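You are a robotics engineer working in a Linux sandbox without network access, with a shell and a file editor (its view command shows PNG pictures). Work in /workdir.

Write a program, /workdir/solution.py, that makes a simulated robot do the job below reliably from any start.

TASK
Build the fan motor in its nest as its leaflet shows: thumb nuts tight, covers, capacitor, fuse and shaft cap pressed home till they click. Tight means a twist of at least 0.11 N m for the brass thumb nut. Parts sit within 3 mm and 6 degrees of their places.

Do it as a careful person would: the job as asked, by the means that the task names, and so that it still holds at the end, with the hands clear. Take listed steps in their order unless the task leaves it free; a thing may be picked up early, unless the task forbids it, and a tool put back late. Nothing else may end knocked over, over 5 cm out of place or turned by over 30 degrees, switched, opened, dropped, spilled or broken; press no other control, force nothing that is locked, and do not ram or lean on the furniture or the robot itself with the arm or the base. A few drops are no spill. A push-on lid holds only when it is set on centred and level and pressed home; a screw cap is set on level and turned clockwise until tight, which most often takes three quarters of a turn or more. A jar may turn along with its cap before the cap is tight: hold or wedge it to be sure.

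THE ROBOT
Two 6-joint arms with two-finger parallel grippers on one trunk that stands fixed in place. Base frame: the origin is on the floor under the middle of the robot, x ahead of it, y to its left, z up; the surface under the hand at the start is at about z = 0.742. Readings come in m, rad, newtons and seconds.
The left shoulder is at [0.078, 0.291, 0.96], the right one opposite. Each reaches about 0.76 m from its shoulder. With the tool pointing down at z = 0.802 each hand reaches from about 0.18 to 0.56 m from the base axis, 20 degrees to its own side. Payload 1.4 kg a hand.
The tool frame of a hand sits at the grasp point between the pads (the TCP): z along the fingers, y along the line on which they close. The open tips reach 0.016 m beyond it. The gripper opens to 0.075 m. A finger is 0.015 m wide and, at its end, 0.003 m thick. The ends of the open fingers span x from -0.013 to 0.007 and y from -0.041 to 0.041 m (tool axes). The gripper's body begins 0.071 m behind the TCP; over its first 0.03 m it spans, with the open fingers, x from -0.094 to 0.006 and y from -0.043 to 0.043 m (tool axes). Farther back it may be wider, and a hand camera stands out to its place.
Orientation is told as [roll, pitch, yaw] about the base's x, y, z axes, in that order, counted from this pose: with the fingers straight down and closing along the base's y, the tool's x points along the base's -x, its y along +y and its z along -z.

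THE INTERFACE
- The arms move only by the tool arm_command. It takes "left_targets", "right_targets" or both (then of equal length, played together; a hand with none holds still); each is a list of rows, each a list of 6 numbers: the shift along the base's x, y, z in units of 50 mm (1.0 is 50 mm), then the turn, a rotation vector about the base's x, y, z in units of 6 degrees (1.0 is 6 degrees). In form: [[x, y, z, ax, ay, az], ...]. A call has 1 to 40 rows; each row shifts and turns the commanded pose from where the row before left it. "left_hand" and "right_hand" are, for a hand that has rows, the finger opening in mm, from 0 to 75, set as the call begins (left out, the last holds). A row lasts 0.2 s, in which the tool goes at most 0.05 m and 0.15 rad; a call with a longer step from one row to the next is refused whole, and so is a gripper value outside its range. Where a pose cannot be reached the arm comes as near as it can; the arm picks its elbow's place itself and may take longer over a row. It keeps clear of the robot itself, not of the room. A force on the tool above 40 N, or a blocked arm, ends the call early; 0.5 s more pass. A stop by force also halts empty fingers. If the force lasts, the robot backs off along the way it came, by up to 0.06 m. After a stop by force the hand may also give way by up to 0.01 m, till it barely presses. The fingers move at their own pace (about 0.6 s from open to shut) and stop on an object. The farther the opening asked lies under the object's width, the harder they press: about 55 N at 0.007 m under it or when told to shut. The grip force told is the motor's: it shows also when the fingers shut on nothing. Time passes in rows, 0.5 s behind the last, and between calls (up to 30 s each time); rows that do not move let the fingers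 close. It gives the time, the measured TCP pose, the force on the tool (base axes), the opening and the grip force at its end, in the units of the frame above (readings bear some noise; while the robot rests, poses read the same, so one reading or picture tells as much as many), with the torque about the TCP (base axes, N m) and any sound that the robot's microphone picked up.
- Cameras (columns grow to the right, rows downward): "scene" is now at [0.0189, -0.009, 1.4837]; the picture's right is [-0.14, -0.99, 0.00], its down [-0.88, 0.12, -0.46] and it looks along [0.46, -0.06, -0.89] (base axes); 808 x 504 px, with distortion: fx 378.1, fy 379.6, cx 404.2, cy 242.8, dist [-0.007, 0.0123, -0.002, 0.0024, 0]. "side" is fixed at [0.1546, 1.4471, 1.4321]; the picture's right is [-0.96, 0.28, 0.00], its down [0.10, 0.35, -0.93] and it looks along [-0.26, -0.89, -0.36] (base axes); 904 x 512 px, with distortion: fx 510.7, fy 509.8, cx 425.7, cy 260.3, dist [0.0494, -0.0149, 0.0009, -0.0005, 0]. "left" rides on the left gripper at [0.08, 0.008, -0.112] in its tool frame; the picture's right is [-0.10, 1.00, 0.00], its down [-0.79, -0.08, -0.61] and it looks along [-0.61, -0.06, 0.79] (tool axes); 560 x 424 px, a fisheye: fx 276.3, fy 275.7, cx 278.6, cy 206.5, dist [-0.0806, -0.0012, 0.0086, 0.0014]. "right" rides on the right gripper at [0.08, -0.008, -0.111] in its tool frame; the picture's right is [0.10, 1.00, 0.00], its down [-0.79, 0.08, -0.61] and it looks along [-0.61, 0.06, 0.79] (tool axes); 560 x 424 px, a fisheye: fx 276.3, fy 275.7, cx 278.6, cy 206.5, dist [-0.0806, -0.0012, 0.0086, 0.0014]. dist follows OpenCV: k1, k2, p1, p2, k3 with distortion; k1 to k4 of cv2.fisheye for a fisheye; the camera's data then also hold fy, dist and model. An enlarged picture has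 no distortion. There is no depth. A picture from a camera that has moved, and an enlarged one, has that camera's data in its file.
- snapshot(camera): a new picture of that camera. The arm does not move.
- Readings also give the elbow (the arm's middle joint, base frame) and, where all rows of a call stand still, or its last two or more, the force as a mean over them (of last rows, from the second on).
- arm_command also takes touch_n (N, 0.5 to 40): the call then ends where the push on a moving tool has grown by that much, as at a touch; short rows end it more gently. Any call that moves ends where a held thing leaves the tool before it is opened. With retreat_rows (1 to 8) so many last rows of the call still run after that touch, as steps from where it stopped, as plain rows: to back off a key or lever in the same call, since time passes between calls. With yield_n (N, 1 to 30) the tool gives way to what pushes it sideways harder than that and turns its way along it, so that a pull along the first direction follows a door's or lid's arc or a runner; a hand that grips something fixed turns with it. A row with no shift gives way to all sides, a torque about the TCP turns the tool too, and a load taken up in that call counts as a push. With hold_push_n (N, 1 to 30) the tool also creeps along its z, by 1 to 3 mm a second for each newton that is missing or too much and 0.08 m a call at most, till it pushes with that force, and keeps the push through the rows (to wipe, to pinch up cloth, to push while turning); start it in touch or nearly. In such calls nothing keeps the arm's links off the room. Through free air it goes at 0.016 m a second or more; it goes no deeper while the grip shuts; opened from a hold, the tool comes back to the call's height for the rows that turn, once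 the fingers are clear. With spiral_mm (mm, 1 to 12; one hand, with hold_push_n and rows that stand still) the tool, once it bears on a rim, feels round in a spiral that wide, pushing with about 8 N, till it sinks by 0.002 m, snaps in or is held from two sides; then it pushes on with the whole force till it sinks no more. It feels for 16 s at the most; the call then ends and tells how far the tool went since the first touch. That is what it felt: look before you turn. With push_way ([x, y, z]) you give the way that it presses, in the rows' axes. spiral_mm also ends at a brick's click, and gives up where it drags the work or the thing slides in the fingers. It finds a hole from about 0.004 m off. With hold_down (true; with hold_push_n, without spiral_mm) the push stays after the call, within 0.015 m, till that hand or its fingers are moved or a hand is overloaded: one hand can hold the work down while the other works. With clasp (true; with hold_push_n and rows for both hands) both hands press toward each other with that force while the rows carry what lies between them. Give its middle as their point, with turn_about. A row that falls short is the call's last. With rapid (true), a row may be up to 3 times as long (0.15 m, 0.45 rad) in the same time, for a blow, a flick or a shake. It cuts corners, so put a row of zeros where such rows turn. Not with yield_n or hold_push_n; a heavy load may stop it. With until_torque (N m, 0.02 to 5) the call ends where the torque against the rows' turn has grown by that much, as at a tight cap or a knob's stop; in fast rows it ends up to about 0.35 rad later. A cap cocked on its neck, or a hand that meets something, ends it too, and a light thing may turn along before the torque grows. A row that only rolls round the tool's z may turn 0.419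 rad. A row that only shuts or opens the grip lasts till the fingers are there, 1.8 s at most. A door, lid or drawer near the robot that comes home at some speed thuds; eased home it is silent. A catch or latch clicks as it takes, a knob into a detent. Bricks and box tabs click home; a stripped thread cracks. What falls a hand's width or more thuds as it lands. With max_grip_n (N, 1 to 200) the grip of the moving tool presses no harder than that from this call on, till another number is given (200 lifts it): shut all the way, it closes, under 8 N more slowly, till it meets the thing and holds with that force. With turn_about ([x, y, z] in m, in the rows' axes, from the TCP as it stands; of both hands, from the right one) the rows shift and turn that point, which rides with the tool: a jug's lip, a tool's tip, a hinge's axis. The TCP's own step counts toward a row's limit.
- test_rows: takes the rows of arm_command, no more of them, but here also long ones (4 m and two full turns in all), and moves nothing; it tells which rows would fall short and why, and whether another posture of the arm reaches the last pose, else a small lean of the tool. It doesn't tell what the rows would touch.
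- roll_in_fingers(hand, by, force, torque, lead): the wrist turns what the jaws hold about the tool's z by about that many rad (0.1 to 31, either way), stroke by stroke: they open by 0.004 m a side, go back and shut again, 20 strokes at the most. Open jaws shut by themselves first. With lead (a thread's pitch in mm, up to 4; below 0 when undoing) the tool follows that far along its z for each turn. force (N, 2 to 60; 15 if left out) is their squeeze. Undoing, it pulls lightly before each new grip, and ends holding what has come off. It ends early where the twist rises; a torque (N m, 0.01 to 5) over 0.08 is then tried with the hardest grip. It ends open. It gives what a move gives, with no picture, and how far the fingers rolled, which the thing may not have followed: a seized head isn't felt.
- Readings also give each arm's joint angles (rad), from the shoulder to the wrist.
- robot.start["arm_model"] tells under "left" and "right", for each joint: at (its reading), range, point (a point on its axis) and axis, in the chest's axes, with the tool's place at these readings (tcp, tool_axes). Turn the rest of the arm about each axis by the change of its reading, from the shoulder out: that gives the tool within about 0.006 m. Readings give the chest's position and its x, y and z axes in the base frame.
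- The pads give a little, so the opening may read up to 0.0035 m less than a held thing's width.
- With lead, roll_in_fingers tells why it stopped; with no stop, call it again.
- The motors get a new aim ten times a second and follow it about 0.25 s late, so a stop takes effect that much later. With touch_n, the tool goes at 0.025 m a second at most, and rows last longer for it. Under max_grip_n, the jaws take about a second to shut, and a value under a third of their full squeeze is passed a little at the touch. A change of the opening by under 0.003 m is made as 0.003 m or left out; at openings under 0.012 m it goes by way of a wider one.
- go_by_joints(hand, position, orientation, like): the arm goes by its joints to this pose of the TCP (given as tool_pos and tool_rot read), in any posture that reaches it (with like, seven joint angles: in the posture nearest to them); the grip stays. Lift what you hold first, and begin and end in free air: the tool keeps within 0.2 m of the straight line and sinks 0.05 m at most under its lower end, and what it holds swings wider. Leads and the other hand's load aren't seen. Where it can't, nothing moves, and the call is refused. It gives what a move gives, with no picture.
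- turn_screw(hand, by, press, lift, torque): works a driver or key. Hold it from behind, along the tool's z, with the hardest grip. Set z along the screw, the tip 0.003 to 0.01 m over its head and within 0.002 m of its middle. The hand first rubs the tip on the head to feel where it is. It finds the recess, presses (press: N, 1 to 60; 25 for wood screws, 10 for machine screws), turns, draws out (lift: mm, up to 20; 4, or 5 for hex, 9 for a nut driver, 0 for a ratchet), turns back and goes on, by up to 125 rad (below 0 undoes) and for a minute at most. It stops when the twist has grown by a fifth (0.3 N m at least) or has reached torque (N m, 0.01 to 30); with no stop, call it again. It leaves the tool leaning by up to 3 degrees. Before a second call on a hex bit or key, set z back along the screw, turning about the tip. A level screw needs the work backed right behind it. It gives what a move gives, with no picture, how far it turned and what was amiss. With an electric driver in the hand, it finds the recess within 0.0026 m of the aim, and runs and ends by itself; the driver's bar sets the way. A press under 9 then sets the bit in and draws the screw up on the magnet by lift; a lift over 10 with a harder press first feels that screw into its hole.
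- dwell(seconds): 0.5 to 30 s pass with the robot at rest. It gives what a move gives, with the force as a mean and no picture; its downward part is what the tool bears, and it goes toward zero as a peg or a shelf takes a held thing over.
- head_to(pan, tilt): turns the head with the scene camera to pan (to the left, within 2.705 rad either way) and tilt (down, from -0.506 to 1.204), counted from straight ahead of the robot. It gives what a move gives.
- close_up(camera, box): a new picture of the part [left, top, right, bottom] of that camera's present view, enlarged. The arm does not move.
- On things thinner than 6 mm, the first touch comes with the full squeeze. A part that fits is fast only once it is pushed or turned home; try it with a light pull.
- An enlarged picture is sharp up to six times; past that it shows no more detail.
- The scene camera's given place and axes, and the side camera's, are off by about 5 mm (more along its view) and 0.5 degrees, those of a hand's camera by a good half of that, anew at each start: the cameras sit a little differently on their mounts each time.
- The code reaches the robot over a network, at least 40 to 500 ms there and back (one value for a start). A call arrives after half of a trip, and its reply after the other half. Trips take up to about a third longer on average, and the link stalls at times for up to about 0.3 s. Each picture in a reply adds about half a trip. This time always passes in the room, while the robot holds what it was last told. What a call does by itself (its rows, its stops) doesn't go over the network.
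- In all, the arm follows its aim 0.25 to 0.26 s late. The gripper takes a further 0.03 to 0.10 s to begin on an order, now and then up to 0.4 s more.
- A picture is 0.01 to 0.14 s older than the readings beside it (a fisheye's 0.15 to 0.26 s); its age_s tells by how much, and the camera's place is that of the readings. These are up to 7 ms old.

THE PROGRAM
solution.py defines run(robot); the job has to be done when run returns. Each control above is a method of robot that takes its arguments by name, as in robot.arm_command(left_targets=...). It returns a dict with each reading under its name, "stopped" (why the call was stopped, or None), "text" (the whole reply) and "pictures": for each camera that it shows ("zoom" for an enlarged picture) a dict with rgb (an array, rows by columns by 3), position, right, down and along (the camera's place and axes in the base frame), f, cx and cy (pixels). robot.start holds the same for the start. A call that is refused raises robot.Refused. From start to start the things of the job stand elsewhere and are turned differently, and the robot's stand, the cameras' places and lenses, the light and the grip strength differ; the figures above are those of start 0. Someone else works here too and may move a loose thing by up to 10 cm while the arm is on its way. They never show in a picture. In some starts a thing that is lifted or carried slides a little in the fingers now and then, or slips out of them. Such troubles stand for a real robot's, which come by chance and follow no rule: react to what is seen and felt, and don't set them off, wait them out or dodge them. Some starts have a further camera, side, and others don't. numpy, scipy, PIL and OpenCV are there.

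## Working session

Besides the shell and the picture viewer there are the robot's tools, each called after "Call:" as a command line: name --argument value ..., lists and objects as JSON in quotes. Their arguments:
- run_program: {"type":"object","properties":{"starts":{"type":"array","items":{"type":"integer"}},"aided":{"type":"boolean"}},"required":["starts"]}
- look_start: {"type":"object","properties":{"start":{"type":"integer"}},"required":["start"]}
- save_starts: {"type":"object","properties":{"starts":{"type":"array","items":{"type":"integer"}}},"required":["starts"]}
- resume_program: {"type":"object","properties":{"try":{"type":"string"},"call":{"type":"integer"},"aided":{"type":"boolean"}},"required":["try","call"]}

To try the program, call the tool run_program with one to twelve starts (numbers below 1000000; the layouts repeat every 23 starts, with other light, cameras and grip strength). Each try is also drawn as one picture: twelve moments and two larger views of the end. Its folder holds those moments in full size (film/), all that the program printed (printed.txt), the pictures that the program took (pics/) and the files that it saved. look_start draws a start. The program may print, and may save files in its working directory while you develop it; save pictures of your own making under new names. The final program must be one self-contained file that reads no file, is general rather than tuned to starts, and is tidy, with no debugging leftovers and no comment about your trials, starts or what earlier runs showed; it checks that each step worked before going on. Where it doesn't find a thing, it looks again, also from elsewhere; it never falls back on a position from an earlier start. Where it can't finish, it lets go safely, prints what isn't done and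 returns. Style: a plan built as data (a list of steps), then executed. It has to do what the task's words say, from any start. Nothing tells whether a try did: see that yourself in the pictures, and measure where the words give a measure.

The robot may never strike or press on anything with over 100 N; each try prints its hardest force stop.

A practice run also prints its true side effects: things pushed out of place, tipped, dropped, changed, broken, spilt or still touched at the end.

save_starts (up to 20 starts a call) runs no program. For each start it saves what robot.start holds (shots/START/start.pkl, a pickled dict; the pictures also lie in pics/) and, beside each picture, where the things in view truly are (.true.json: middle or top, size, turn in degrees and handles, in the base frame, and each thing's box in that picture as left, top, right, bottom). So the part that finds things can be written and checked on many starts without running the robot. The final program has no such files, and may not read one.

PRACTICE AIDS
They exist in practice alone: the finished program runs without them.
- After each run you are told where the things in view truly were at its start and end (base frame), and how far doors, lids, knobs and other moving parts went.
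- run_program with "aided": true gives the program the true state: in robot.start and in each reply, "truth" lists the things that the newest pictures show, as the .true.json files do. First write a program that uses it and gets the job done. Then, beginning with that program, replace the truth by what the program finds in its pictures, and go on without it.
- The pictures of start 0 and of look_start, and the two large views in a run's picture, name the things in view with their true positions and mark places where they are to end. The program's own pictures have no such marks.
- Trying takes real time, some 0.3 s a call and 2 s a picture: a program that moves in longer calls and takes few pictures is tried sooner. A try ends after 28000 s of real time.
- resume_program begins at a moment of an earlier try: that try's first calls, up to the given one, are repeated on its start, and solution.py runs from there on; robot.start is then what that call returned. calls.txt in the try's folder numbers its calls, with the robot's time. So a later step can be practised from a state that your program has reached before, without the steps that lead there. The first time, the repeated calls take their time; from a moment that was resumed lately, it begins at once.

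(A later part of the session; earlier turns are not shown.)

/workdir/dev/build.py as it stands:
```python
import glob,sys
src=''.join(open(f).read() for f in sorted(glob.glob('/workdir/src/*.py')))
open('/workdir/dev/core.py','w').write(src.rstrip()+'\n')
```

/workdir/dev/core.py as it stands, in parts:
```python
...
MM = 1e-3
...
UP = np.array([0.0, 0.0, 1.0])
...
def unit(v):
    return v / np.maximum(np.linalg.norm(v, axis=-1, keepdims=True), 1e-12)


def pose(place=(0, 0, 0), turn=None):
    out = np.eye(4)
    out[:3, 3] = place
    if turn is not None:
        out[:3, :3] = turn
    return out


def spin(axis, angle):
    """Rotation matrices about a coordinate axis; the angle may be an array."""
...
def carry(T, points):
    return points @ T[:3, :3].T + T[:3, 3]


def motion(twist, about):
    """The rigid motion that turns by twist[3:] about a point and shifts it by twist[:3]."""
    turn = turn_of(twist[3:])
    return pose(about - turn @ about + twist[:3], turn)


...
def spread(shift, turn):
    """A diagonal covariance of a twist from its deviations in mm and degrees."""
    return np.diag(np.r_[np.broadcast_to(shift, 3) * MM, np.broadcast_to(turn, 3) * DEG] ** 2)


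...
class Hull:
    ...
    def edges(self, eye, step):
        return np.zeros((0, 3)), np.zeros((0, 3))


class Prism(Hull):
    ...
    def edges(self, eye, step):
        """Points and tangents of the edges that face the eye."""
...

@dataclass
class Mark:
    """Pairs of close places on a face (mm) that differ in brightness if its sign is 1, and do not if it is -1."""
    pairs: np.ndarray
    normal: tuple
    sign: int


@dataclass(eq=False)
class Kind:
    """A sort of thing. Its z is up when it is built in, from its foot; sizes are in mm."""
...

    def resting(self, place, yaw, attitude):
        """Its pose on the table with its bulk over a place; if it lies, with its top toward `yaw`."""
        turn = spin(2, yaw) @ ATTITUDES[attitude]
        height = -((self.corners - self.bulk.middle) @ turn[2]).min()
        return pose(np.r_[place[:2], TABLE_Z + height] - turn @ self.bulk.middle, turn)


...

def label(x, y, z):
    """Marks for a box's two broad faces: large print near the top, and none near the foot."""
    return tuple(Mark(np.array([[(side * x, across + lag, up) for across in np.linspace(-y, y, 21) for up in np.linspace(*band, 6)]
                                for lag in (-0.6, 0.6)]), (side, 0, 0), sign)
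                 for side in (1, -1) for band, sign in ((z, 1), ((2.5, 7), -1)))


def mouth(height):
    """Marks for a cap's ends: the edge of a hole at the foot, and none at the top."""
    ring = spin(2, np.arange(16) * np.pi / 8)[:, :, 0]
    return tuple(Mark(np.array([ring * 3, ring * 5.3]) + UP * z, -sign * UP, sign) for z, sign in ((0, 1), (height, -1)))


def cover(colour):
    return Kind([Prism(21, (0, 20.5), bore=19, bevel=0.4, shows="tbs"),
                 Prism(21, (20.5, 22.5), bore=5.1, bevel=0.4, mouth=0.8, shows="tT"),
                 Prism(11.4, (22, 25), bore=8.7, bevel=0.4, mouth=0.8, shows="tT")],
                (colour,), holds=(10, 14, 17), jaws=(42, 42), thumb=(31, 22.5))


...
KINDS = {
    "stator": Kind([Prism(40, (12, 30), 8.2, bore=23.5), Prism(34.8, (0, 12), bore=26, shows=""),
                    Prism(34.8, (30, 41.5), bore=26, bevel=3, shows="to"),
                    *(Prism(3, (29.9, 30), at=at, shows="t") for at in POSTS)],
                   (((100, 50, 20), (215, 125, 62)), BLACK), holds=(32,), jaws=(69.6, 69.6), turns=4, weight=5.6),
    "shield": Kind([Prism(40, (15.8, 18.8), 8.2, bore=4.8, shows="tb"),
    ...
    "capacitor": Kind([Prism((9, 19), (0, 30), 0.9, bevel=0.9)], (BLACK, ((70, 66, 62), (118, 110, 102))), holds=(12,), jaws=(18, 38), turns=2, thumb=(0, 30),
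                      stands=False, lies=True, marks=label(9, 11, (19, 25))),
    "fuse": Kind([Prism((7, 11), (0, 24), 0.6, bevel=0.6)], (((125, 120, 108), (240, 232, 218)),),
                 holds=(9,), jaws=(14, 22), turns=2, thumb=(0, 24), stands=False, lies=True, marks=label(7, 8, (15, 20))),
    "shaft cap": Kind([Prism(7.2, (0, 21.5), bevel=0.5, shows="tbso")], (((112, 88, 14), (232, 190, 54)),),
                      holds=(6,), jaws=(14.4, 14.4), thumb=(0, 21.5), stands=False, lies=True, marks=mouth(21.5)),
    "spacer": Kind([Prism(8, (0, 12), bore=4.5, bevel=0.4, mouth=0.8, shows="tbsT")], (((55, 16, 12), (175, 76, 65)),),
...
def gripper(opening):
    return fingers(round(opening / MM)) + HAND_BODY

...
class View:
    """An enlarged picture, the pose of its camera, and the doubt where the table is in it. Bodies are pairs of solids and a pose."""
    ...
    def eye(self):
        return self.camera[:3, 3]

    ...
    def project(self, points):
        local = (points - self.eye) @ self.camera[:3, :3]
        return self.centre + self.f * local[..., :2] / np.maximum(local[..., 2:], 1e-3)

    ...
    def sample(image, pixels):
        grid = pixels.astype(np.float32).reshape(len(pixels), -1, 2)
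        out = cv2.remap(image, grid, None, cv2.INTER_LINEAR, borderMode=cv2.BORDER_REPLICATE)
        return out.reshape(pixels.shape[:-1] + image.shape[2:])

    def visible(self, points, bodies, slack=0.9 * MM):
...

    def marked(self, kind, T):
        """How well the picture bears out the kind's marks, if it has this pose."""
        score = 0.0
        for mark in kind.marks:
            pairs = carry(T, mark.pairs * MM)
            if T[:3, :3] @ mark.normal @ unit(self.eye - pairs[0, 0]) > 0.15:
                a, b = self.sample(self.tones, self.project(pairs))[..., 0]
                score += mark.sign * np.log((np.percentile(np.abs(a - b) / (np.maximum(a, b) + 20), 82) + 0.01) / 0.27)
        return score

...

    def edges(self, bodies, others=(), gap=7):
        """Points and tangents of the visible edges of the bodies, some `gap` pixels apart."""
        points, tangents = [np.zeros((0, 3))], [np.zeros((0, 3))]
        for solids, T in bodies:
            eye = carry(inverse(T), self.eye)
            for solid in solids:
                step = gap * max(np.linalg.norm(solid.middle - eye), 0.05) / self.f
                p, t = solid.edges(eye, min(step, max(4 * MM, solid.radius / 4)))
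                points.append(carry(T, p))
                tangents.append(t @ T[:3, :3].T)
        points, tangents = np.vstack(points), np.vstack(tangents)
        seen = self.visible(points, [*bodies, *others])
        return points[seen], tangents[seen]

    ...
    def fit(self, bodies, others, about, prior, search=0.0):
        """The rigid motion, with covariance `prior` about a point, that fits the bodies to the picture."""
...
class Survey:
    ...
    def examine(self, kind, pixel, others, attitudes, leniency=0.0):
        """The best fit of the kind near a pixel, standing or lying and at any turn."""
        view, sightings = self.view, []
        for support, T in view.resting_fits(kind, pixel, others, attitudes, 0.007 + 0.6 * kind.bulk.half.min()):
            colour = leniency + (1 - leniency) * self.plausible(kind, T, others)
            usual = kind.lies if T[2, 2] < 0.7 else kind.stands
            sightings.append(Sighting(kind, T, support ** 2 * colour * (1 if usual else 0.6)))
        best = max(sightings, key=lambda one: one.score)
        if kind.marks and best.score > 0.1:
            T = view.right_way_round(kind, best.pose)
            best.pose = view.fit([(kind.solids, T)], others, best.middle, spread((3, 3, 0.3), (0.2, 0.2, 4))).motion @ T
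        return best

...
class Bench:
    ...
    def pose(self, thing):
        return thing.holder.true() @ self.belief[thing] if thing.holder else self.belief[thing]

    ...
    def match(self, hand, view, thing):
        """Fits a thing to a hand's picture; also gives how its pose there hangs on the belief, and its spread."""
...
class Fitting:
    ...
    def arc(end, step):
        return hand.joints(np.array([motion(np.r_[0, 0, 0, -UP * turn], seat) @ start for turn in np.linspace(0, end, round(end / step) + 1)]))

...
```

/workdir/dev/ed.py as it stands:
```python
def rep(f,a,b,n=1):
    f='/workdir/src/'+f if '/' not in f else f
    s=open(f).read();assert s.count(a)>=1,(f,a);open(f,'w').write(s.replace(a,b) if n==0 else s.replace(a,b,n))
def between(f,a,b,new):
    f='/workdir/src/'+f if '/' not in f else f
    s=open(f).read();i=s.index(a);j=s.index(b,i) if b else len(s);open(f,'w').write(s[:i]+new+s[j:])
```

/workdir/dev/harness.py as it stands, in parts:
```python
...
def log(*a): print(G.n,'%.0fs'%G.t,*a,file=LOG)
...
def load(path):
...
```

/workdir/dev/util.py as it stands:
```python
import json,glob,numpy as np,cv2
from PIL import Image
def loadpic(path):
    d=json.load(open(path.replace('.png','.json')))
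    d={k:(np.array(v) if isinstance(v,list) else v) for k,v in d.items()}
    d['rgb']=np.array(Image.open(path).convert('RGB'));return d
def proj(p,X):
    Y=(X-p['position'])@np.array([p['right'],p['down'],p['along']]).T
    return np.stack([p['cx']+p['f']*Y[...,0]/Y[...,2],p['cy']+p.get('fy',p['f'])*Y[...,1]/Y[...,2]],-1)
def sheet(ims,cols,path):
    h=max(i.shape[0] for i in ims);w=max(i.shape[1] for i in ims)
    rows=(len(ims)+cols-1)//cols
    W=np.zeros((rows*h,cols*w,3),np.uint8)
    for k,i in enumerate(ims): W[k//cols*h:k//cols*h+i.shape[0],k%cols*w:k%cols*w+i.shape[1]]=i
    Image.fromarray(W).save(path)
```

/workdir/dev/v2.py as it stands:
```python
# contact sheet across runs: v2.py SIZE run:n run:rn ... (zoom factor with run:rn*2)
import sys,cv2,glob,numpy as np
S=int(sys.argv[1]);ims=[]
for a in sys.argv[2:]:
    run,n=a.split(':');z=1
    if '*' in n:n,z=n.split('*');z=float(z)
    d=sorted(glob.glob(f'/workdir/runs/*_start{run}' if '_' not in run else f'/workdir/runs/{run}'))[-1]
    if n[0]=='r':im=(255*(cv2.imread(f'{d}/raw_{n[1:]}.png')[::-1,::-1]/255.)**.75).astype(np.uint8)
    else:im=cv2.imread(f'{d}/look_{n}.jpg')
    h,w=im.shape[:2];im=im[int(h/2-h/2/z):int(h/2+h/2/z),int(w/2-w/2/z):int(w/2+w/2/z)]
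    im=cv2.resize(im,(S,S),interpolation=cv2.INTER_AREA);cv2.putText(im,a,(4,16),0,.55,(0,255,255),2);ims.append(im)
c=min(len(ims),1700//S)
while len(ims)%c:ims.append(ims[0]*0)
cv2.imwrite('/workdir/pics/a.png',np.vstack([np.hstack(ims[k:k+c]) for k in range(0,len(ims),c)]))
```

View /workdir/pics/a.png

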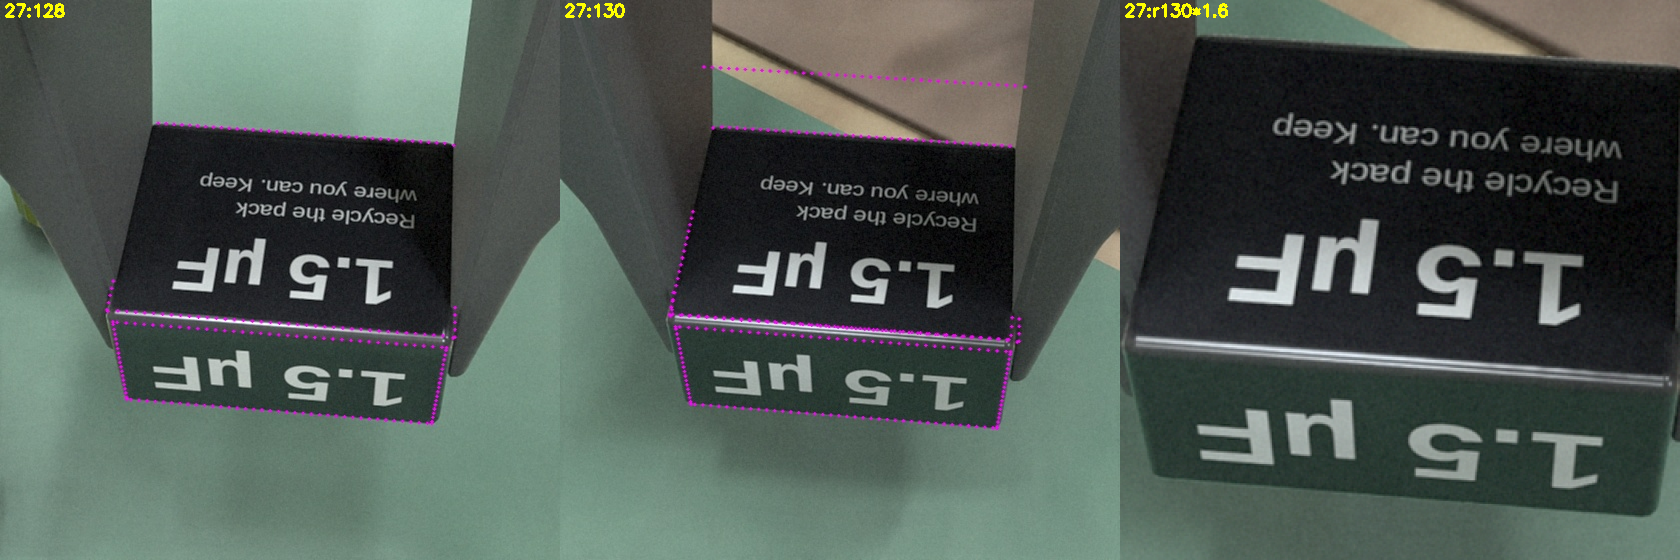

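```bash
cd /workdir; cat dev/ld.py; cat > dev/mk0.py <<'E'
import sys,re,glob,pickle;sys.path.insert(0,'/workdir/dev')
from core import *
out=[]
for d in sorted(glob.glob('/workdir/runs/03[23]*')):
    last=None
    for l in open(d+'/log.txt'):
        m=re.match(r'(\d+) \S+\s+see (fuse|capacitor|shaft cap) ok',l)
        if m:n=int(m[1]);name=m[2];cur=(n,name)
        if 'marks' in l and last!=cur and int(l.split()[0])==n:
            last=cur
            pic,cam,tool,w,nm,T=pickle.load(open(f'{d}/v_{n}.pkl','rb'))
            pic['rgb']=cv2.imread(f'{d}/raw_{n}.png')[...,::-1].copy();V=View(pic,cam);k=KINDS[name]
            f=V.fit([(k.solids,T)],[(gripper(w)[:3],tool)],carry(T,k.middle),spread((6,6,2),(1,1,5)),.015)
            if f.support>.55:out.append((d[-2:],n,name,pic,cam,tool,w,f.motion@T,f.support))
pickle.dump(out,open('/tmp/marks.pkl','wb'));print(len(out),{n:sum(o[2]==n for o in out) for n in('fuse','capacitor','shaft cap')})
E
python dev/mk0.py
```

```text
import sys,os,glob;sys.path.insert(0,'/workdir/dev')
os.makedirs('/tmp/ld',exist_ok=True);os.chdir('/tmp/ld')
from harness import *
from util import sheet
def rd(r): return glob.glob(f'/workdir/runs/{r}*')[0]
def st(r,n): s=load(glob.glob(f'{rd(r)}/state_*_{n}.pkl')[0]);return G.B,s
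def vw(r,n):
    p,cam,tool,w,name,T=pickle.load(open(f'{rd(r)}/v_{n}.pkl','rb'));p['rgb']=cv2.imread(f'{rd(r)}/raw_{n}.png')[...,::-1].copy()
    return View(p,cam),tool,w,name,T
171 {'fuse': 90, 'capacitor': 76, 'shaft cap': 5}
```

```bash
cd /workdir; python - <<'E'
import sys;sys.path.insert(0,'dev')
from ed import *
between('20_models.py','def label(x, y, z):','def mouth(height):','''def label(x, y, z, band):
    """Marks for a box: large print on its top, and near the top of its broad faces; none elsewhere."""
    def patch(normal, sign, xs, ys, zs, lag=(0, 0.6, 0)):
        grid = np.array(list(itertools.product(xs, ys, zs)))
        return Mark(np.array([grid - lag, grid + lag]), np.array(normal), sign)

    across, deep = np.linspace(-0.65 * y, 0.65 * y, 21), np.linspace(-0.3 * x, 0.3 * x, 6)
    return (patch(UP, 1, deep, across, [z]), patch(-UP, -1, deep, across, [0]),
            *(patch((0, side, 0), -1, deep, [side * y], np.linspace(0.2 * z, 0.8 * z, 21), (0, 0, 0.6)) for side in (1, -1)),
            *(patch((side, 0, 0), sign, [side * x], across, np.linspace(*heights, 6))
              for side in (1, -1) for heights, sign in ((band, 1), ((2.5, 6), -1))))


''')
rep('20_models.py','label(9, 11, (19, 25))','label(9, 19, 30, (19, 25))')
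rep('20_models.py','label(7, 8, (15, 20))','label(7, 11, 24, (15, 20))')
E
cat dev/ed.py; sed -n '/^def label/,/^def cover/p' src/20_models.py; python dev/build.py
cat > dev/mk1.py <<'E'
import sys,pickle;sys.path.insert(0,'/workdir/dev')
from core import *
np.set_printoptions(precision=2,suppress=True,linewidth=200)
D=pickle.load(open('/tmp/marks.pkl','rb'));U=[]
for d in D:
    if not any(u[0]==d[0] and u[2]==d[2] and np.abs(u[4]-d[4])[:3].max()<.05 and np.abs(u[7]-d[7])[:3,3].max()<.03 for u in U):U.append(d)
pickle.dump(U,open('/tmp/marksU.pkl','wb'));print(len(U))
def stats(V,k,T):
    o=[]
    for m in k.marks:
        P=carry(T,m.pairs*MM);c=T[:3,:3]@m.normal@unit(V.eye-P[0].mean(0))
        a,b=V.sample(V.tones,V.project(P))[...,0];o.append((c,np.percentile(np.abs(a-b)/(np.maximum(a,b)+20),82),m.sign))
    return np.array(o)
ims=[]
for i,(r,n,name,pic,cam,tool,w,T,s) in enumerate(U):
    V=View(pic,cam);k=KINDS[name];ways=4 if k.square else 2
    Ts=[T@motion(np.r_[0,0,0,2*np.pi*j/ways,0,0],k.middle) for j in range(ways)]
    S=[stats(V,k,t) for t in Ts];sc=np.array([(np.clip((x[:,0]-.2)/.4,0,1)*x[:,2]*np.log(np.clip(x[:,1],.035,.45)/.125)).sum() for x in S]);j=sc.argmax()
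    u=V.project(carry(Ts[j],k.corners));c=(u.min(0)+u.max(0))/2;h=np.ptp(u,axis=0).max()*.6
    im=(255*(V.rgb/255.)**.8).astype(np.uint8);cv2.arrowedLine(im,tuple(V.project(carry(Ts[j],UP*k.height)).astype(int).tolist()),tuple(V.project(carry(Ts[j],UP*(k.height+.005))).astype(int).tolist()),(255,0,255),5)
    im=cv2.resize(cv2.getRectSubPix(im,(int(2*h),int(2*h)),tuple(c)),(140,140),interpolation=cv2.INTER_AREA)[::-1,::-1,::-1].copy()
    mg=sc[j]-np.sort(sc)[-2];cv2.putText(im,'%s:%d %.1f'%(r,n,mg),(2,12),0,.45,(0,0,255) if mg<1 else (0,255,255),1);ims.append((mg,im))
    if mg<1.2:print(r,n,name,sc,[('%d'%q,'%.2f'%x[0],'%.2f'%x[1]) for q,x in enumerate(S[j]) if x[0]>.2])
ims=[m for _,m in sorted(ims,key=lambda x:x[0])][:60]
while len(ims)%12:ims.append(ims[0]*0)
cv2.imwrite('/workdir/pics/a.png',np.vstack([np.hstack(ims[k:k+12]) for k in range(0,len(ims),12)]))
E
python dev/mk1.py
```

```text
def rep(f,a,b,n=1):
    f='/workdir/src/'+f if '/' not in f else f
    s=open(f).read();assert s.count(a)>=1,(f,a);open(f,'w').write(s.replace(a,b) if n==0 else s.replace(a,b,n))
def between(f,a,b,new):
    f='/workdir/src/'+f if '/' not in f else f
    s=open(f).read();i=s.index(a);j=s.index(b,i) if b else len(s);open(f,'w').write(s[:i]+new+s[j:])
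def label(x, y, z, band):
    """Marks for a box: large print on its top, and near the top of its broad faces; none elsewhere."""
    def patch(normal, sign, xs, ys, zs, lag=(0, 0.6, 0)):
        grid = np.array(list(itertools.product(xs, ys, zs)))
        return Mark(np.array([grid - lag, grid + lag]), np.array(normal), sign)

    across, deep = np.linspace(-0.65 * y, 0.65 * y, 21), np.linspace(-0.3 * x, 0.3 * x, 6)
    return (patch(UP, 1, deep, across, [z]), patch(-UP, -1, deep, across, [0]),
            *(patch((0, side, 0), -1, deep, [side * y], np.linspace(0.2 * z, 0.8 * z, 21), (0, 0, 0.6)) for side in (1, -1)),
            *(patch((side, 0, 0), sign, [side * x], across, np.linspace(*heights, 6))
              for side in (1, -1) for heights, sign in ((band, 1), ((2.5, 6), -1))))


def mouth(height):
    """Marks for a cap's ends: the edge of a hole at the foot, and none at the top."""
    ring = spin(2, np.arange(16) * np.pi / 8)[:, :, 0]
    return tuple(Mark(np.array([ring * 3, ring * 5.3]) + UP * z, -sign * UP, sign) for z, sign in ((0, 1), (height, -1)))


def cover(colour):
77
24 42 fuse [ 1.18 -1.48 -0.37  1.51] [('6', '0.98', '0.16'), ('7', '0.99', '0.01')]
24 624 shaft cap [-0.18  0.18] [('1', '0.29', '0.06')]
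24 640 shaft cap [-0.02  0.02] [('1', '0.23', '0.10')]
24 755 shaft cap [-0.09  0.09] [('0', '0.97', '0.14')]
46 59 fuse [ 2.55 -0.25 -1.19  1.44] [('6', '0.99', '0.45'), ('7', '0.98', '0.01')]
46 704 shaft cap [-0.49  0.49] [('0', '0.98', '0.20')]
25 68 fuse [0.69 0.96 0.   0.35] [('6', '0.98', '0.11'), ('7', '0.99', '0.04')]
25 74 fuse [0.36 1.01 0.36 1.67] [('6', '0.97', '0.19'), ('7', '0.97', '0.02')]
26 176 capacitor [0.   0.03] [('6', '0.96', '0.04'), ('7', '0.98', '0.03')]
27 26 fuse [ 2.67  1.25 -1.97  1.69] [('1', '0.87', '0.03'), ('6', '0.43', '0.35'), ('7', '0.46', '0.03')]
27 47 fuse [ 2.55 -0.46 -1.9   2.06] [('6', '0.97', '0.48'), ('7', '0.98', '0.03')]
27 61 fuse [ 3.62  1.18 -2.62  2.58] [('1', '0.54', '0.02'), ('6', '0.78', '0.47'), ('7', '0.82', '0.03')]
27 76 fuse [ 1.98 -0.31 -0.9   1.16] [('6', '0.98', '0.25'), ('7', '0.96', '0.01')]
28 40 fuse [ 1.37 -1.34 -0.96  1.45] [('3', '0.21', '0.03'), ('6', '0.96', '0.15'), ('7', '0.96', '0.00')]
55 45 fuse [ 1.62 -0.17 -0.83  1.23] [('6', '0.98', '0.18'), ('7', '0.96', '0.00')]
59 45 fuse [ 0.72 -1.18 -0.28  1.17] [('6', '0.97', '0.11'), ('7', '0.96', '0.01')]
```

View /workdir/pics/a.png

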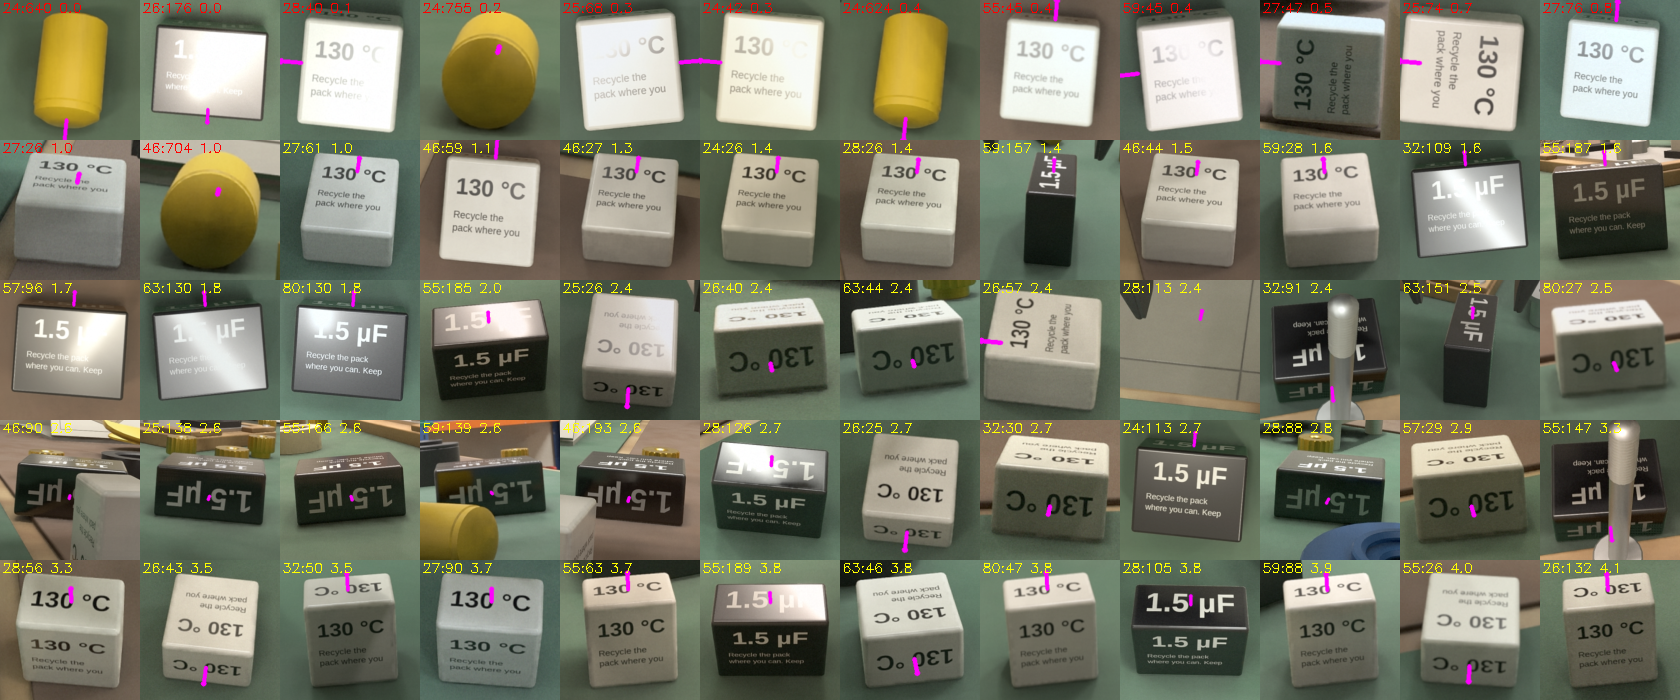

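```bash
cd /workdir; grep -n "cap" runs/032_start46/log.txt | grep -v capac | cut -c1-140 | head -14; grep -n "shaft cap" runs/032_start24/log.txt | grep -E "see|PLAN" | cut -c1-130 | awk 'NR<8 || NR%12==0'; python dev/v2.py 280 24:r624*1.5 24:r640*1.5 24:r755*1.5 46:r704*1.5 && echo ok
```

```text
824:698 1651s ==== STEP 31 set the shaft cap in
825:698 1651s PLAN shaft cap right pitch 54>-36 final True cost 6.7 open 28 goal at [  0.   -0.  130.5] tilt [ 0. -0.] yaw 0.0
828:702 1668s    see shaft cap ok sup 0.98 n78 d [-4.  -1.7  1.4] [-0.1  0.3  0.1] at [ 95.4 109.    7.2] tilt [ 16.9 -54.7] yaw -72.8
830:704 1673s    see shaft cap ok sup 0.99 n78 d [-1.6 -0.6  0.3] [-0.   0.1  0. ] at [ 95.6 108.5   7.2] tilt [ 17.  -54.7] yaw -72.8
837:710 1684s    see shaft cap ok sup 0.79 n64 d [ 0.  -0.2 -0.7] [-0.4  1.5  0.9] at [ 96.1 109.7  42.4] tilt [ 17.8 -54.4] yaw -73.2
838:710 1684s PLAN shaft cap right pitch 54>-35 final True cost 2.3 open 21 goal at [  0.   -0.  130.5] tilt [-0.  0.] yaw 60.0
841:714 1695s    see shaft cap ok sup 0.76 n64 d [ 0. -0.  0.] [-0.  -0.2  0. ] at [  0.1  -4.  158.4] tilt [-0.2 -0.1] yaw 60.1
845:717 1701s    see shaft cap ok sup 0.78 n64 d [ 0.1  0.  -0.2] [ 0.3 -0.1  0. ] at [ -0.1  -1.3 149.1] tilt [0.7 0. ] yaw 60.1
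849:720 1706s    see shaft cap ok sup 0.79 n61 d [ 0.  -0.  -0.1] [-0.1 -0.2 -0. ] at [  0.   -1.3 145.1] tilt [0.3 0.4] yaw 60.0
863:732 1727s    see shaft cap ok sup 1.00 n56 d [-1.3  0.1  4.2] [-0.  -0.8  0. ] at [  0.   -1.  132.7] tilt [-0.  -0.8] yaw 60.0
864:732 1727s ==== STEP 32 press the shaft cap home
538:322 712s PLAN shaft cap None
539:322 712s PLAN shaft cap right pitch 42>42 final True cost 2.7 open 39 goal at [ 113.8 -138.3    7.2] tilt [56.7 -8.2] yaw -7.2
542:324 722s    see shaft cap ok sup 0.96 n70 d [-0.1 -3.1  6.9] [-0.4 -0.3  0.9] at [289.2 151.8   7.2] tilt [  7.6 -56.8] yaw -8
545:326 726s    see shaft cap ok sup 0.99 n47 d [0.9 0.3 1.2] [-0.  -0.3  0.6] at [289.  151.7   7.2] tilt [  8.2 -56.7] yaw -81.2
1092:620 1470s PLAN shaft cap right pitch -6>84 final True cost 7.6 open 28 goal at [  0.    0.  130.5] tilt [-0.  0.] yaw 0.0
1095:622 1478s    see shaft cap ok sup 0.81 n91 d [-4.9 -2.3  6.5] [-0.2 -0.4  0.9] at [ 123.3 -132.1    7.3] tilt [-33.7  46.4] y
1098:624 1482s    see shaft cap ok sup 0.82 n89 d [-0.8 -1.   3.6] [-0.2 -0.3 -0.1] at [ 123.4 -132.7    7.3] tilt [-33.7  46.4] y
1126:638 1513s    see shaft cap ok sup 0.86 n91 d [2.3 6.  6.8] [-0.5 -1.4  0. ] at [186.8 -87.3   7.2] tilt [19.4 53.9] yaw 70.3
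1185:670 1579s    see shaft cap ok sup 0.82 n61 d [0.3 0.4 0.4] [ 2.  -1.9  0. ] at [ -0.9  -0.2 150.3] tilt [ 1.9 -2.6] yaw 135.2
1245:706 1633s    see shaft cap ok sup 0.87 n60 d [0.1 0.1 0. ] [ 0. -0.  0.] at [  0.4  -1.1 150.6] tilt [-0.2 -0.8] yaw 135.2
1305:740 1684s PLAN shaft cap right pitch 78>-12 final False cost 3.9 open 21 goal at [ 130.7 -129.9    7.2] tilt [19.3 53.9] yaw 
ok
```

View /workdir/pics/a.png

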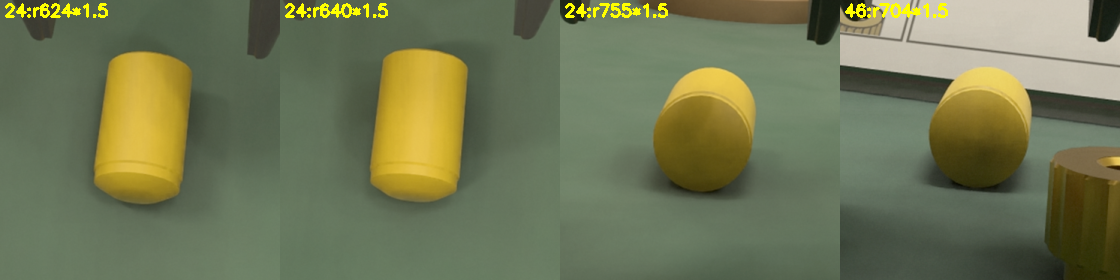

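```bash
cd /workdir; grep -E "shaft cap|marks" runs/032_start24/log.txt | awk '$1>=320' | cut -c1-130 | awk '$1<330 || ($1>618 && $1<660) || $1>738' | head -40; ls runs/032_start24/raw_7[4-9]*
```

```text
322 712s PLAN shaft cap None
322 712s PLAN shaft cap right pitch 42>42 final True cost 2.7 open 39 goal at [ 113.8 -138.3    7.2] tilt [56.7 -8.2] yaw -7.2
324 722s    see shaft cap ok sup 0.96 n70 d [-0.1 -3.1  6.9] [-0.4 -0.3  0.9] at [289.2 151.8   7.2] tilt [  7.6 -56.8] yaw -81.9
326 726s    see shaft cap ok sup 0.99 n47 d [0.9 0.3 1.2] [-0.  -0.3  0.6] at [289.  151.7   7.2] tilt [  8.2 -56.7] yaw -81.2
620 1470s ==== STEP 31 set the shaft cap in
620 1470s PLAN shaft cap right pitch -6>84 final True cost 7.6 open 28 goal at [  0.    0.  130.5] tilt [-0.  0.] yaw 0.0
622 1478s    see shaft cap ok sup 0.81 n91 d [-4.9 -2.3  6.5] [-0.2 -0.4  0.9] at [ 123.3 -132.1    7.3] tilt [-33.7  46.4] yaw -4
624 1482s    see shaft cap ok sup 0.82 n89 d [-0.8 -1.   3.6] [-0.2 -0.3 -0.1] at [ 123.4 -132.7    7.3] tilt [-33.7  46.4] yaw -5
624 1482s    marks [np.float64(-0.05), 0.0, 0.0, 0.0] 
630 1493s    see shaft cap ok sup 0.76 n99 d [-0.2 -0.5  0.8] [-2.1  2.9 -0.3] at [ 124.  -131.8   44.2] tilt [-33.3  46.5] yaw -5
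630 1493s PLAN shaft cap right pitch -6>-3 final False cost 3.7 open 20 goal at [190.5 -89.6   7.2] tilt [19.3 53.9] yaw 98.9
632 1500s    see shaft cap ok sup 0.75 n99 d [-0.4  0.   0.6] [0.2 0.5 0. ] at [189.6 -91.   27.8] tilt [19.6 53.8] yaw -110.6
636 1508s PLAN shaft cap right pitch -10>80 final True cost 7.5 open 28 goal at [  0.   -0.  130.5] tilt [-0.  0.] yaw -0.0
638 1513s    see shaft cap ok sup 0.86 n91 d [2.3 6.  6.8] [-0.5 -1.4  0. ] at [186.8 -87.3   7.2] tilt [19.4 53.9] yaw 70.3
640 1517s    see shaft cap ok sup 0.82 n89 d [-0.2  0.3  3. ] [-0.2 -0.4  0.1] at [186.3 -88.3   7.3] tilt [19.3 54. ] yaw 70.6
640 1517s    marks [np.float64(-0.03), 0.0, 0.0, 0.0] 
645 1527s    see shaft cap ok sup 0.71 n100 d [ 0.5 -0.5  0.2] [ 2.6  7.4 -0.9] at [187.  -88.7  40.6] tilt [19.7 53.3] yaw -109.6
645 1527s PLAN shaft cap right pitch -9>-2 final False cost 3.5 open 20 goal at [190.5 -89.6   7.2] tilt [19.3 53.9] yaw 97.2
647 1532s    see shaft cap ok sup 0.70 n101 d [-0.3  0.1  0.9] [0.6 1.6 0. ] at [190.1 -89.7  27.8] tilt [19.3 53.9] yaw -112.6
651 1539s PLAN shaft cap right pitch -10>80 final True cost 7.5 open 28 goal at [ -0.   -0.  130.5] tilt [-0.  0.] yaw -0.0
653 1544s    see shaft cap ok sup 0.83 n90 d [3.8 5.7 7.4] [-0.2 -0.6  0.2] at [187.3 -85.    7.3] tilt [19.2 54. ] yaw -109.3
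655 1549s    see shaft cap ok sup 0.81 n89 d [0.2 1.2 3.3] [0.  0.1 0.2] at [187.  -84.7   7.3] tilt [19.1 54. ] yaw -109.3
655 1549s    marks [np.float64(-0.05), 0.0, 0.0, 0.0] 
739 1682s    see shaft cap ok sup 0.86 n61 d [-0.  0.  0.] [-0.1  0.1 -0. ] at [  0.1  -0.8 150.6] tilt [-0.3 -0.6] yaw 135.0
740 1684s PRINT Trouble: the shaft cap does not go in
740 1684s PLAN shaft cap right pitch 78>-12 final False cost 3.9 open 21 goal at [ 130.7 -129.9    7.2] tilt [19.3 53.9] yaw 112.1
742 1692s    see shaft cap ok sup 0.77 n95 d [-0.4  0.1  0.9] [2.9 7.3 0.6] at [ 129.  -132.2   25.9] tilt [18.6 53.5] yaw -108.3
751 1704s PLAN shaft cap right pitch 50>-40 final True cost 6.7 open 28 goal at [ -0.    0.  130.5] tilt [ 0. -0.] yaw 0.0
753 1714s    see shaft cap ok sup 1.00 n54 d [-5.1 -0.4 -0.4] [-0.   0.   0.5] at [ 136.5 -107.4    7.2] tilt [-18.9 -54.1] yaw 71
755 1719s    see shaft cap ok sup 1.00 n77 d [-1.6 -0.2  0.2] [ 0.   0.2 -0. ] at [ 136.6 -107.9    7.2] tilt [-18.8 -54.1] yaw -1
755 1719s    marks [0.0, 0.0, np.float64(-0.3), 0.0] 
760 1728s    see shaft cap ok sup 0.69 n72 d [-0.4 -0.5 -0.2] [-0.  -0.2 -1.2] at [ 135.9 -108.5   42.8] tilt [-20.  -53.7] yaw 71
760 1728s PLAN shaft cap right pitch 50>-40 final True cost 2.8 open 21 goal at [  0.   -0.  130.5] tilt [-0. -0.] yaw 165.0
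764 1739s    see shaft cap ok sup 0.91 n72 d [-0.1 -0.   0.2] [ 0.  -0.1  0. ] at [  1.2  -4.1 163.3] tilt [ 0.6 -0.7] yaw 164.7
767 1744s    see shaft cap ok sup 0.92 n72 d [-0.  -0.1  0.3] [-0.1  0.  -0. ] at [  0.   -0.6 158.9] tilt [0.1 0.1] yaw 164.7
770 1750s    see shaft cap ok sup 0.92 n72 d [-0.  -0.   0.3] [ 0. -0.  0.] at [  1.7  -1.  145.7] tilt [-0.9  0. ] yaw 165.2
783 1772s    see shaft cap ok sup 1.00 n89 d [-1.  -0.6  4.6] [ 0.3 -0.7 -0. ] at [  0.3  -0.5 132.7] tilt [ 0.3 -0.7] yaw 165.0
783 1772s ==== STEP 32 press the shaft cap home
runs/032_start24/raw_742.png
runs/032_start24/raw_75.png
runs/032_start24/raw_753.png
runs/032_start24/raw_755.png
runs/032_start24/raw_76.png
runs/032_start24/raw_760.png
runs/032_start24/raw_763.png
runs/032_start24/raw_764.png
runs/032_start24/raw_766.png
runs/032_start24/raw_767.png
runs/032_start24/raw_769.png
runs/032_start24/raw_770.png
runs/032_start24/raw_782.png
runs/032_start24/raw_783.png
```

```bash
cd /workdir; grep -l "see shaft cap" runs/03*/log.txt; grep "see shaft cap" runs/033*/log.txt | cut -c1-100 | head; cat > dev/cap0.py <<'E'
import sys,glob,pickle;sys.path.insert(0,'/workdir/dev')
from core import *
k=KINDS['shaft cap'];ims=[]
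for r,n in(('032_start24',624),('032_start24',630),('032_start24',670),('032_start24',767),('032_start24',783),('032_start46',714),('032_start46',732),('032_start24',326)):
    d='/workdir/runs/'+r
    pic,cam,tool,w,nm,T=pickle.load(open(f'{d}/v_{n}.pkl','rb'));pic['rgb']=cv2.imread(f'{d}/raw_{n}.png')[...,::-1].copy();V=View(pic,cam)
    f=V.fit([(k.solids,T)],[(gripper(w)[:3],tool)],carry(T,k.middle),spread((1,1,1),(3,3,3)),.008);T=f.motion@T
    u=V.project(carry(T,k.corners));c=(u.min(0)+u.max(0))/2;h=np.ptp(u,axis=0).max()*.62;s=400/(2*h)
    im=cv2.warpAffine((255*(V.rgb/255.)**.8).astype(np.uint8),np.c_[np.eye(2)*s,200-c*s],(400,400),flags=cv2.INTER_CUBIC)
    side=unit(np.cross(T[:3,2],V.eye-T[:3,3]));front=np.cross(side,T[:3,2])
    for z in range(-2,25,2):
        for p in(side*.0072,-side*.0072,front*.0072,0*side):
            if p.any() or z<1 or z>19:cv2.circle(im,tuple(((V.project(carry(T,UP*z*MM)+p)-c)*s+200).astype(int).tolist()),2 if z%10==0 else 1,(255,0,255) if p.any() else (0,0,255),-1)
    im=im[::-1,::-1,::-1].copy();cv2.putText(im,f'{r[-2:]}:{n}',(2,14),0,.5,(0,255,255),1);ims.append(im)
cv2.imwrite('/workdir/pics/a.png',np.vstack([np.hstack(ims[:4]),np.hstack(ims[4:])]))
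E
python dev/cap0.py && echo ok
```

```text
runs/032_start24/log.txt
runs/032_start46/log.txt
runs/033_start25/log.txt
runs/033_start25/log.txt:361 1245s    see shaft cap NO sup 0.00 n0 d [0. 0. 0.] [0. 0. 0.] at [286.5
runs/033_start25/log.txt:361 1245s    see shaft cap NO sup 0.00 n0 d [0. 0. 0.] [0. 0. 0.] at [286.5
runs/033_start25/log.txt:369 1286s    see shaft cap NO sup 0.00 n0 d [0. 0. 0.] [0. 0. 0.] at [286.5
runs/033_start25/log.txt:369 1286s    see shaft cap NO sup 0.00 n0 d [0. 0. 0.] [0. 0. 0.] at [286.5
ok
```

View /workdir/pics/a.png

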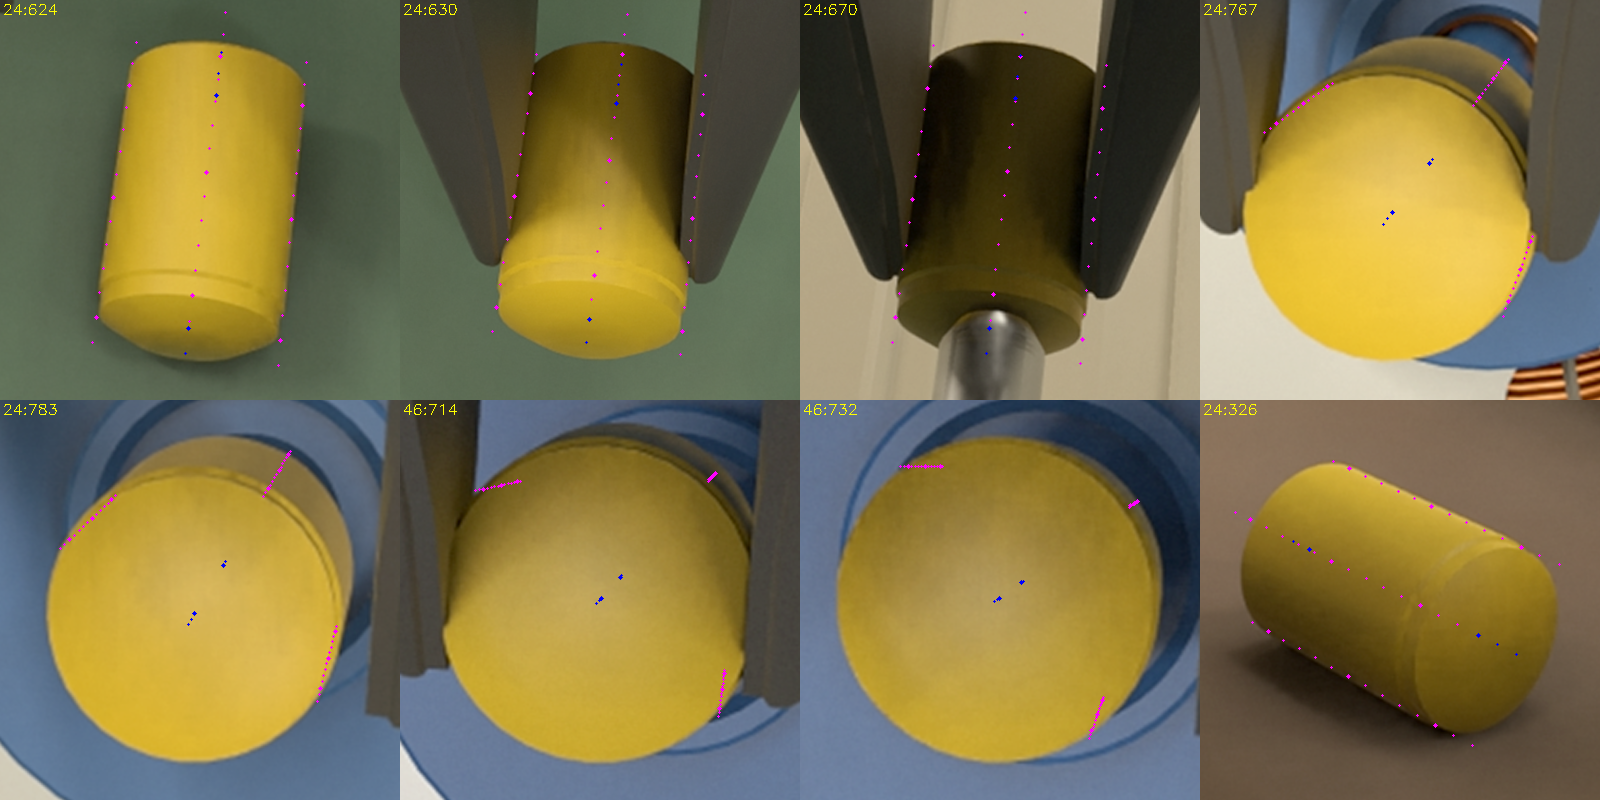

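```bash
cd /workdir; python - <<'E'
import sys;sys.path.insert(0,'dev')
from ed import *
between('20_models.py','@dataclass\nclass Mark:','@dataclass(eq=False)\nclass Kind','''@dataclass
class Mark:
    """Pairs of close places on a face (mm), some of which differ in brightness by over `level` if its sign is 1, and none if it is -1."""
    pairs: np.ndarray
    normal: np.ndarray
    sign: int
    level: float


''')
between('20_models.py','def label(x, y, z, band):','def cover(','''def label(x, y, z, *bands):
    """Marks for a box: large print on its top, bands with and without print on its broad faces, and none elsewhere."""
    def patch(normal, sign, xs, ys, zs, lag=(0, 0.6, 0)):
        grid = np.array(list(itertools.product(xs, ys, zs)))
        return Mark(np.array([grid - lag, grid + lag]), np.array(normal), sign, 0.08)

    across, deep = np.linspace(-0.65 * y, 0.65 * y, 21), np.linspace(-0.3 * x, 0.3 * x, 6)
    return (patch(UP, 1, deep, across, [z]), patch(-UP, -1, deep, across, [0]),
            *(patch((0, side, 0), -1, deep, [side * y], np.linspace(0.2 * z, 0.8 * z, 21), (0, 0, 0.6)) for side in (1, -1)),
            *(patch((side, 0, 0), sign, [side * x], across, np.linspace(low, high, 6)) for side in (1, -1) for sign, low, high in bands))


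def mouth(radius, height):
    """Marks for a cap: the edge of a hole in its foot and a groove round its top, and neither at the other end."""
    ring = spin(2, np.arange(48) * np.pi / 24)[:, :, 0]
    ends = [Mark(np.array([ring * 3, ring * 5.3]) + UP * z, -sign * UP, sign, 0.3) for z, sign in ((0, 1), (height, -1))]
    return (*ends, *(Mark(np.array([[radius * way + UP * (z + up + lag) for way in arc for up in np.linspace(-0.7, 0.7, 8)] for lag in (-0.3, 0.3)]),
                          arc[3], sign, 0.025) for arc in np.split(ring, 8) for z, sign in ((height - 2.1, 1), (2.1, -1))))


''')
rep('20_models.py','label(9, 19, 30, (19, 25))','label(9, 19, 30, (1, 19, 25), (-1, 2.5, 6))')
rep('20_models.py','label(7, 11, 24, (15, 20))','label(7, 11, 24, (1, 15.5, 19.5), (-1, 13.1, 13.9), (-1, 2.5, 5.5))')
rep('20_models.py','mouth(21.5)','mouth(7.2, 21.5)')
between('30_vision.py','    def marked(self, kind, T):','    def edges(self, bodies','''    def marked(self, kind, T, others):
        """How well the picture bears out the kind's marks, if it has this pose."""
        score = 0.0
        for mark in kind.marks:
            pairs = carry(T, mark.pairs * MM)
            weight = min(1, 2.5 * T[:3, :3] @ mark.normal @ unit(self.eye - pairs[0].mean(0)) - 0.5)
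            seen = weight > 0 and self.visible(pairs[0], others)
            if np.mean(seen) > 0.5:
                a, b = self.sample(self.tones, self.project(pairs[:, seen]))[..., 0]
                contrast = np.percentile(np.abs(a - b) / (np.maximum(a, b) + 20), 85)
                score += weight * mark.sign * np.log(np.clip(contrast / mark.level, 0.3, 4))
        return score

    def right_way_round(self, kind, T, others, lead=0.0):
        """Of the ways in which a marked thing could rest within the same outline, the one that its marks show, and by what lead."""
        ways = 4 if kind.square else 2
        turned = [T, *(kind.turned_over(T, 2 * np.pi * k / ways) for k in range(1, ways))]
        scores = np.array([self.marked(kind, one, others) + lead * (one is T) for one in turned])
        return turned[scores.argmax()], np.ptp(np.sort(scores)[-2:])

''')
rep('20_models.py','    def resting(self, place, yaw, attitude):','''    def turned_over(self, T, angle=np.pi):
        return T @ motion(np.r_[0, 0, 0, angle, 0, 0], self.middle)

    def resting(self, place, yaw, attitude):''')
rep('35_survey.py','T = view.right_way_round(kind, best.pose)','T = view.right_way_round(kind, best.pose, others)[0]')
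E
python dev/build.py
cat > dev/mk2.py <<'E'
import sys,pickle;sys.path.insert(0,'/workdir/dev')
from core import *
np.set_printoptions(precision=2,suppress=True,linewidth=200)
U=[u for u in pickle.load(open('/tmp/marksU.pkl','rb')) if u[2]!='shaft cap']
for r,ns in(('032_start24',(324,326,622,624,630,638,640,645,653,670,742,753,755,760)),('032_start46',(702,704,710))):
  for n in ns:
    d='/workdir/runs/'+r;k=KINDS['shaft cap']
    pic,cam,tool,w,nm,T=pickle.load(open(f'{d}/v_{n}.pkl','rb'));pic['rgb']=cv2.imread(f'{d}/raw_{n}.png')[...,::-1].copy();V=View(pic,cam)
    f=V.fit([(k.solids,T)],[(gripper(w)[:3],tool)],carry(T,k.middle),spread(4,3),.015);U.append((r[-2:],n,nm,pic,cam,tool,w,f.motion@T,f.support))
ims=[]
for i,(r,n,name,pic,cam,tool,w,T,s) in enumerate(U):
    V=View(pic,cam);k=KINDS[name];T,mg=V.right_way_round(k,T,[(gripper(w)[:3],tool)])
    u=V.project(carry(T,k.corners));c=(u.min(0)+u.max(0))/2;h=np.ptp(u,axis=0).max()*.6
    im=(255*(V.rgb/255.)**.8).astype(np.uint8);cv2.arrowedLine(im,tuple(V.project(carry(T,UP*k.height)).astype(int).tolist()),tuple(V.project(carry(T,UP*(k.height+.005))).astype(int).tolist()),(255,0,255),5)
    im=cv2.resize(cv2.getRectSubPix(im,(int(2*h),int(2*h)),tuple(c)),(140,140),interpolation=cv2.INTER_AREA)[::-1,::-1,::-1].copy()
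    cv2.putText(im,'%s:%d %.1f'%(r,n,mg),(2,12),0,.45,(0,0,255) if mg<1 else (0,255,255),1);ims.append((mg-100*(name=='shaft cap'),im))
ims=[m for _,m in sorted(ims,key=lambda x:x[0])][:36]
cv2.imwrite('/workdir/pics/a.png',np.vstack([np.hstack(ims[k:k+12]) for k in range(0,len(ims),12)]))
E
python dev/mk2.py && echo ok
```

```text
ok
```

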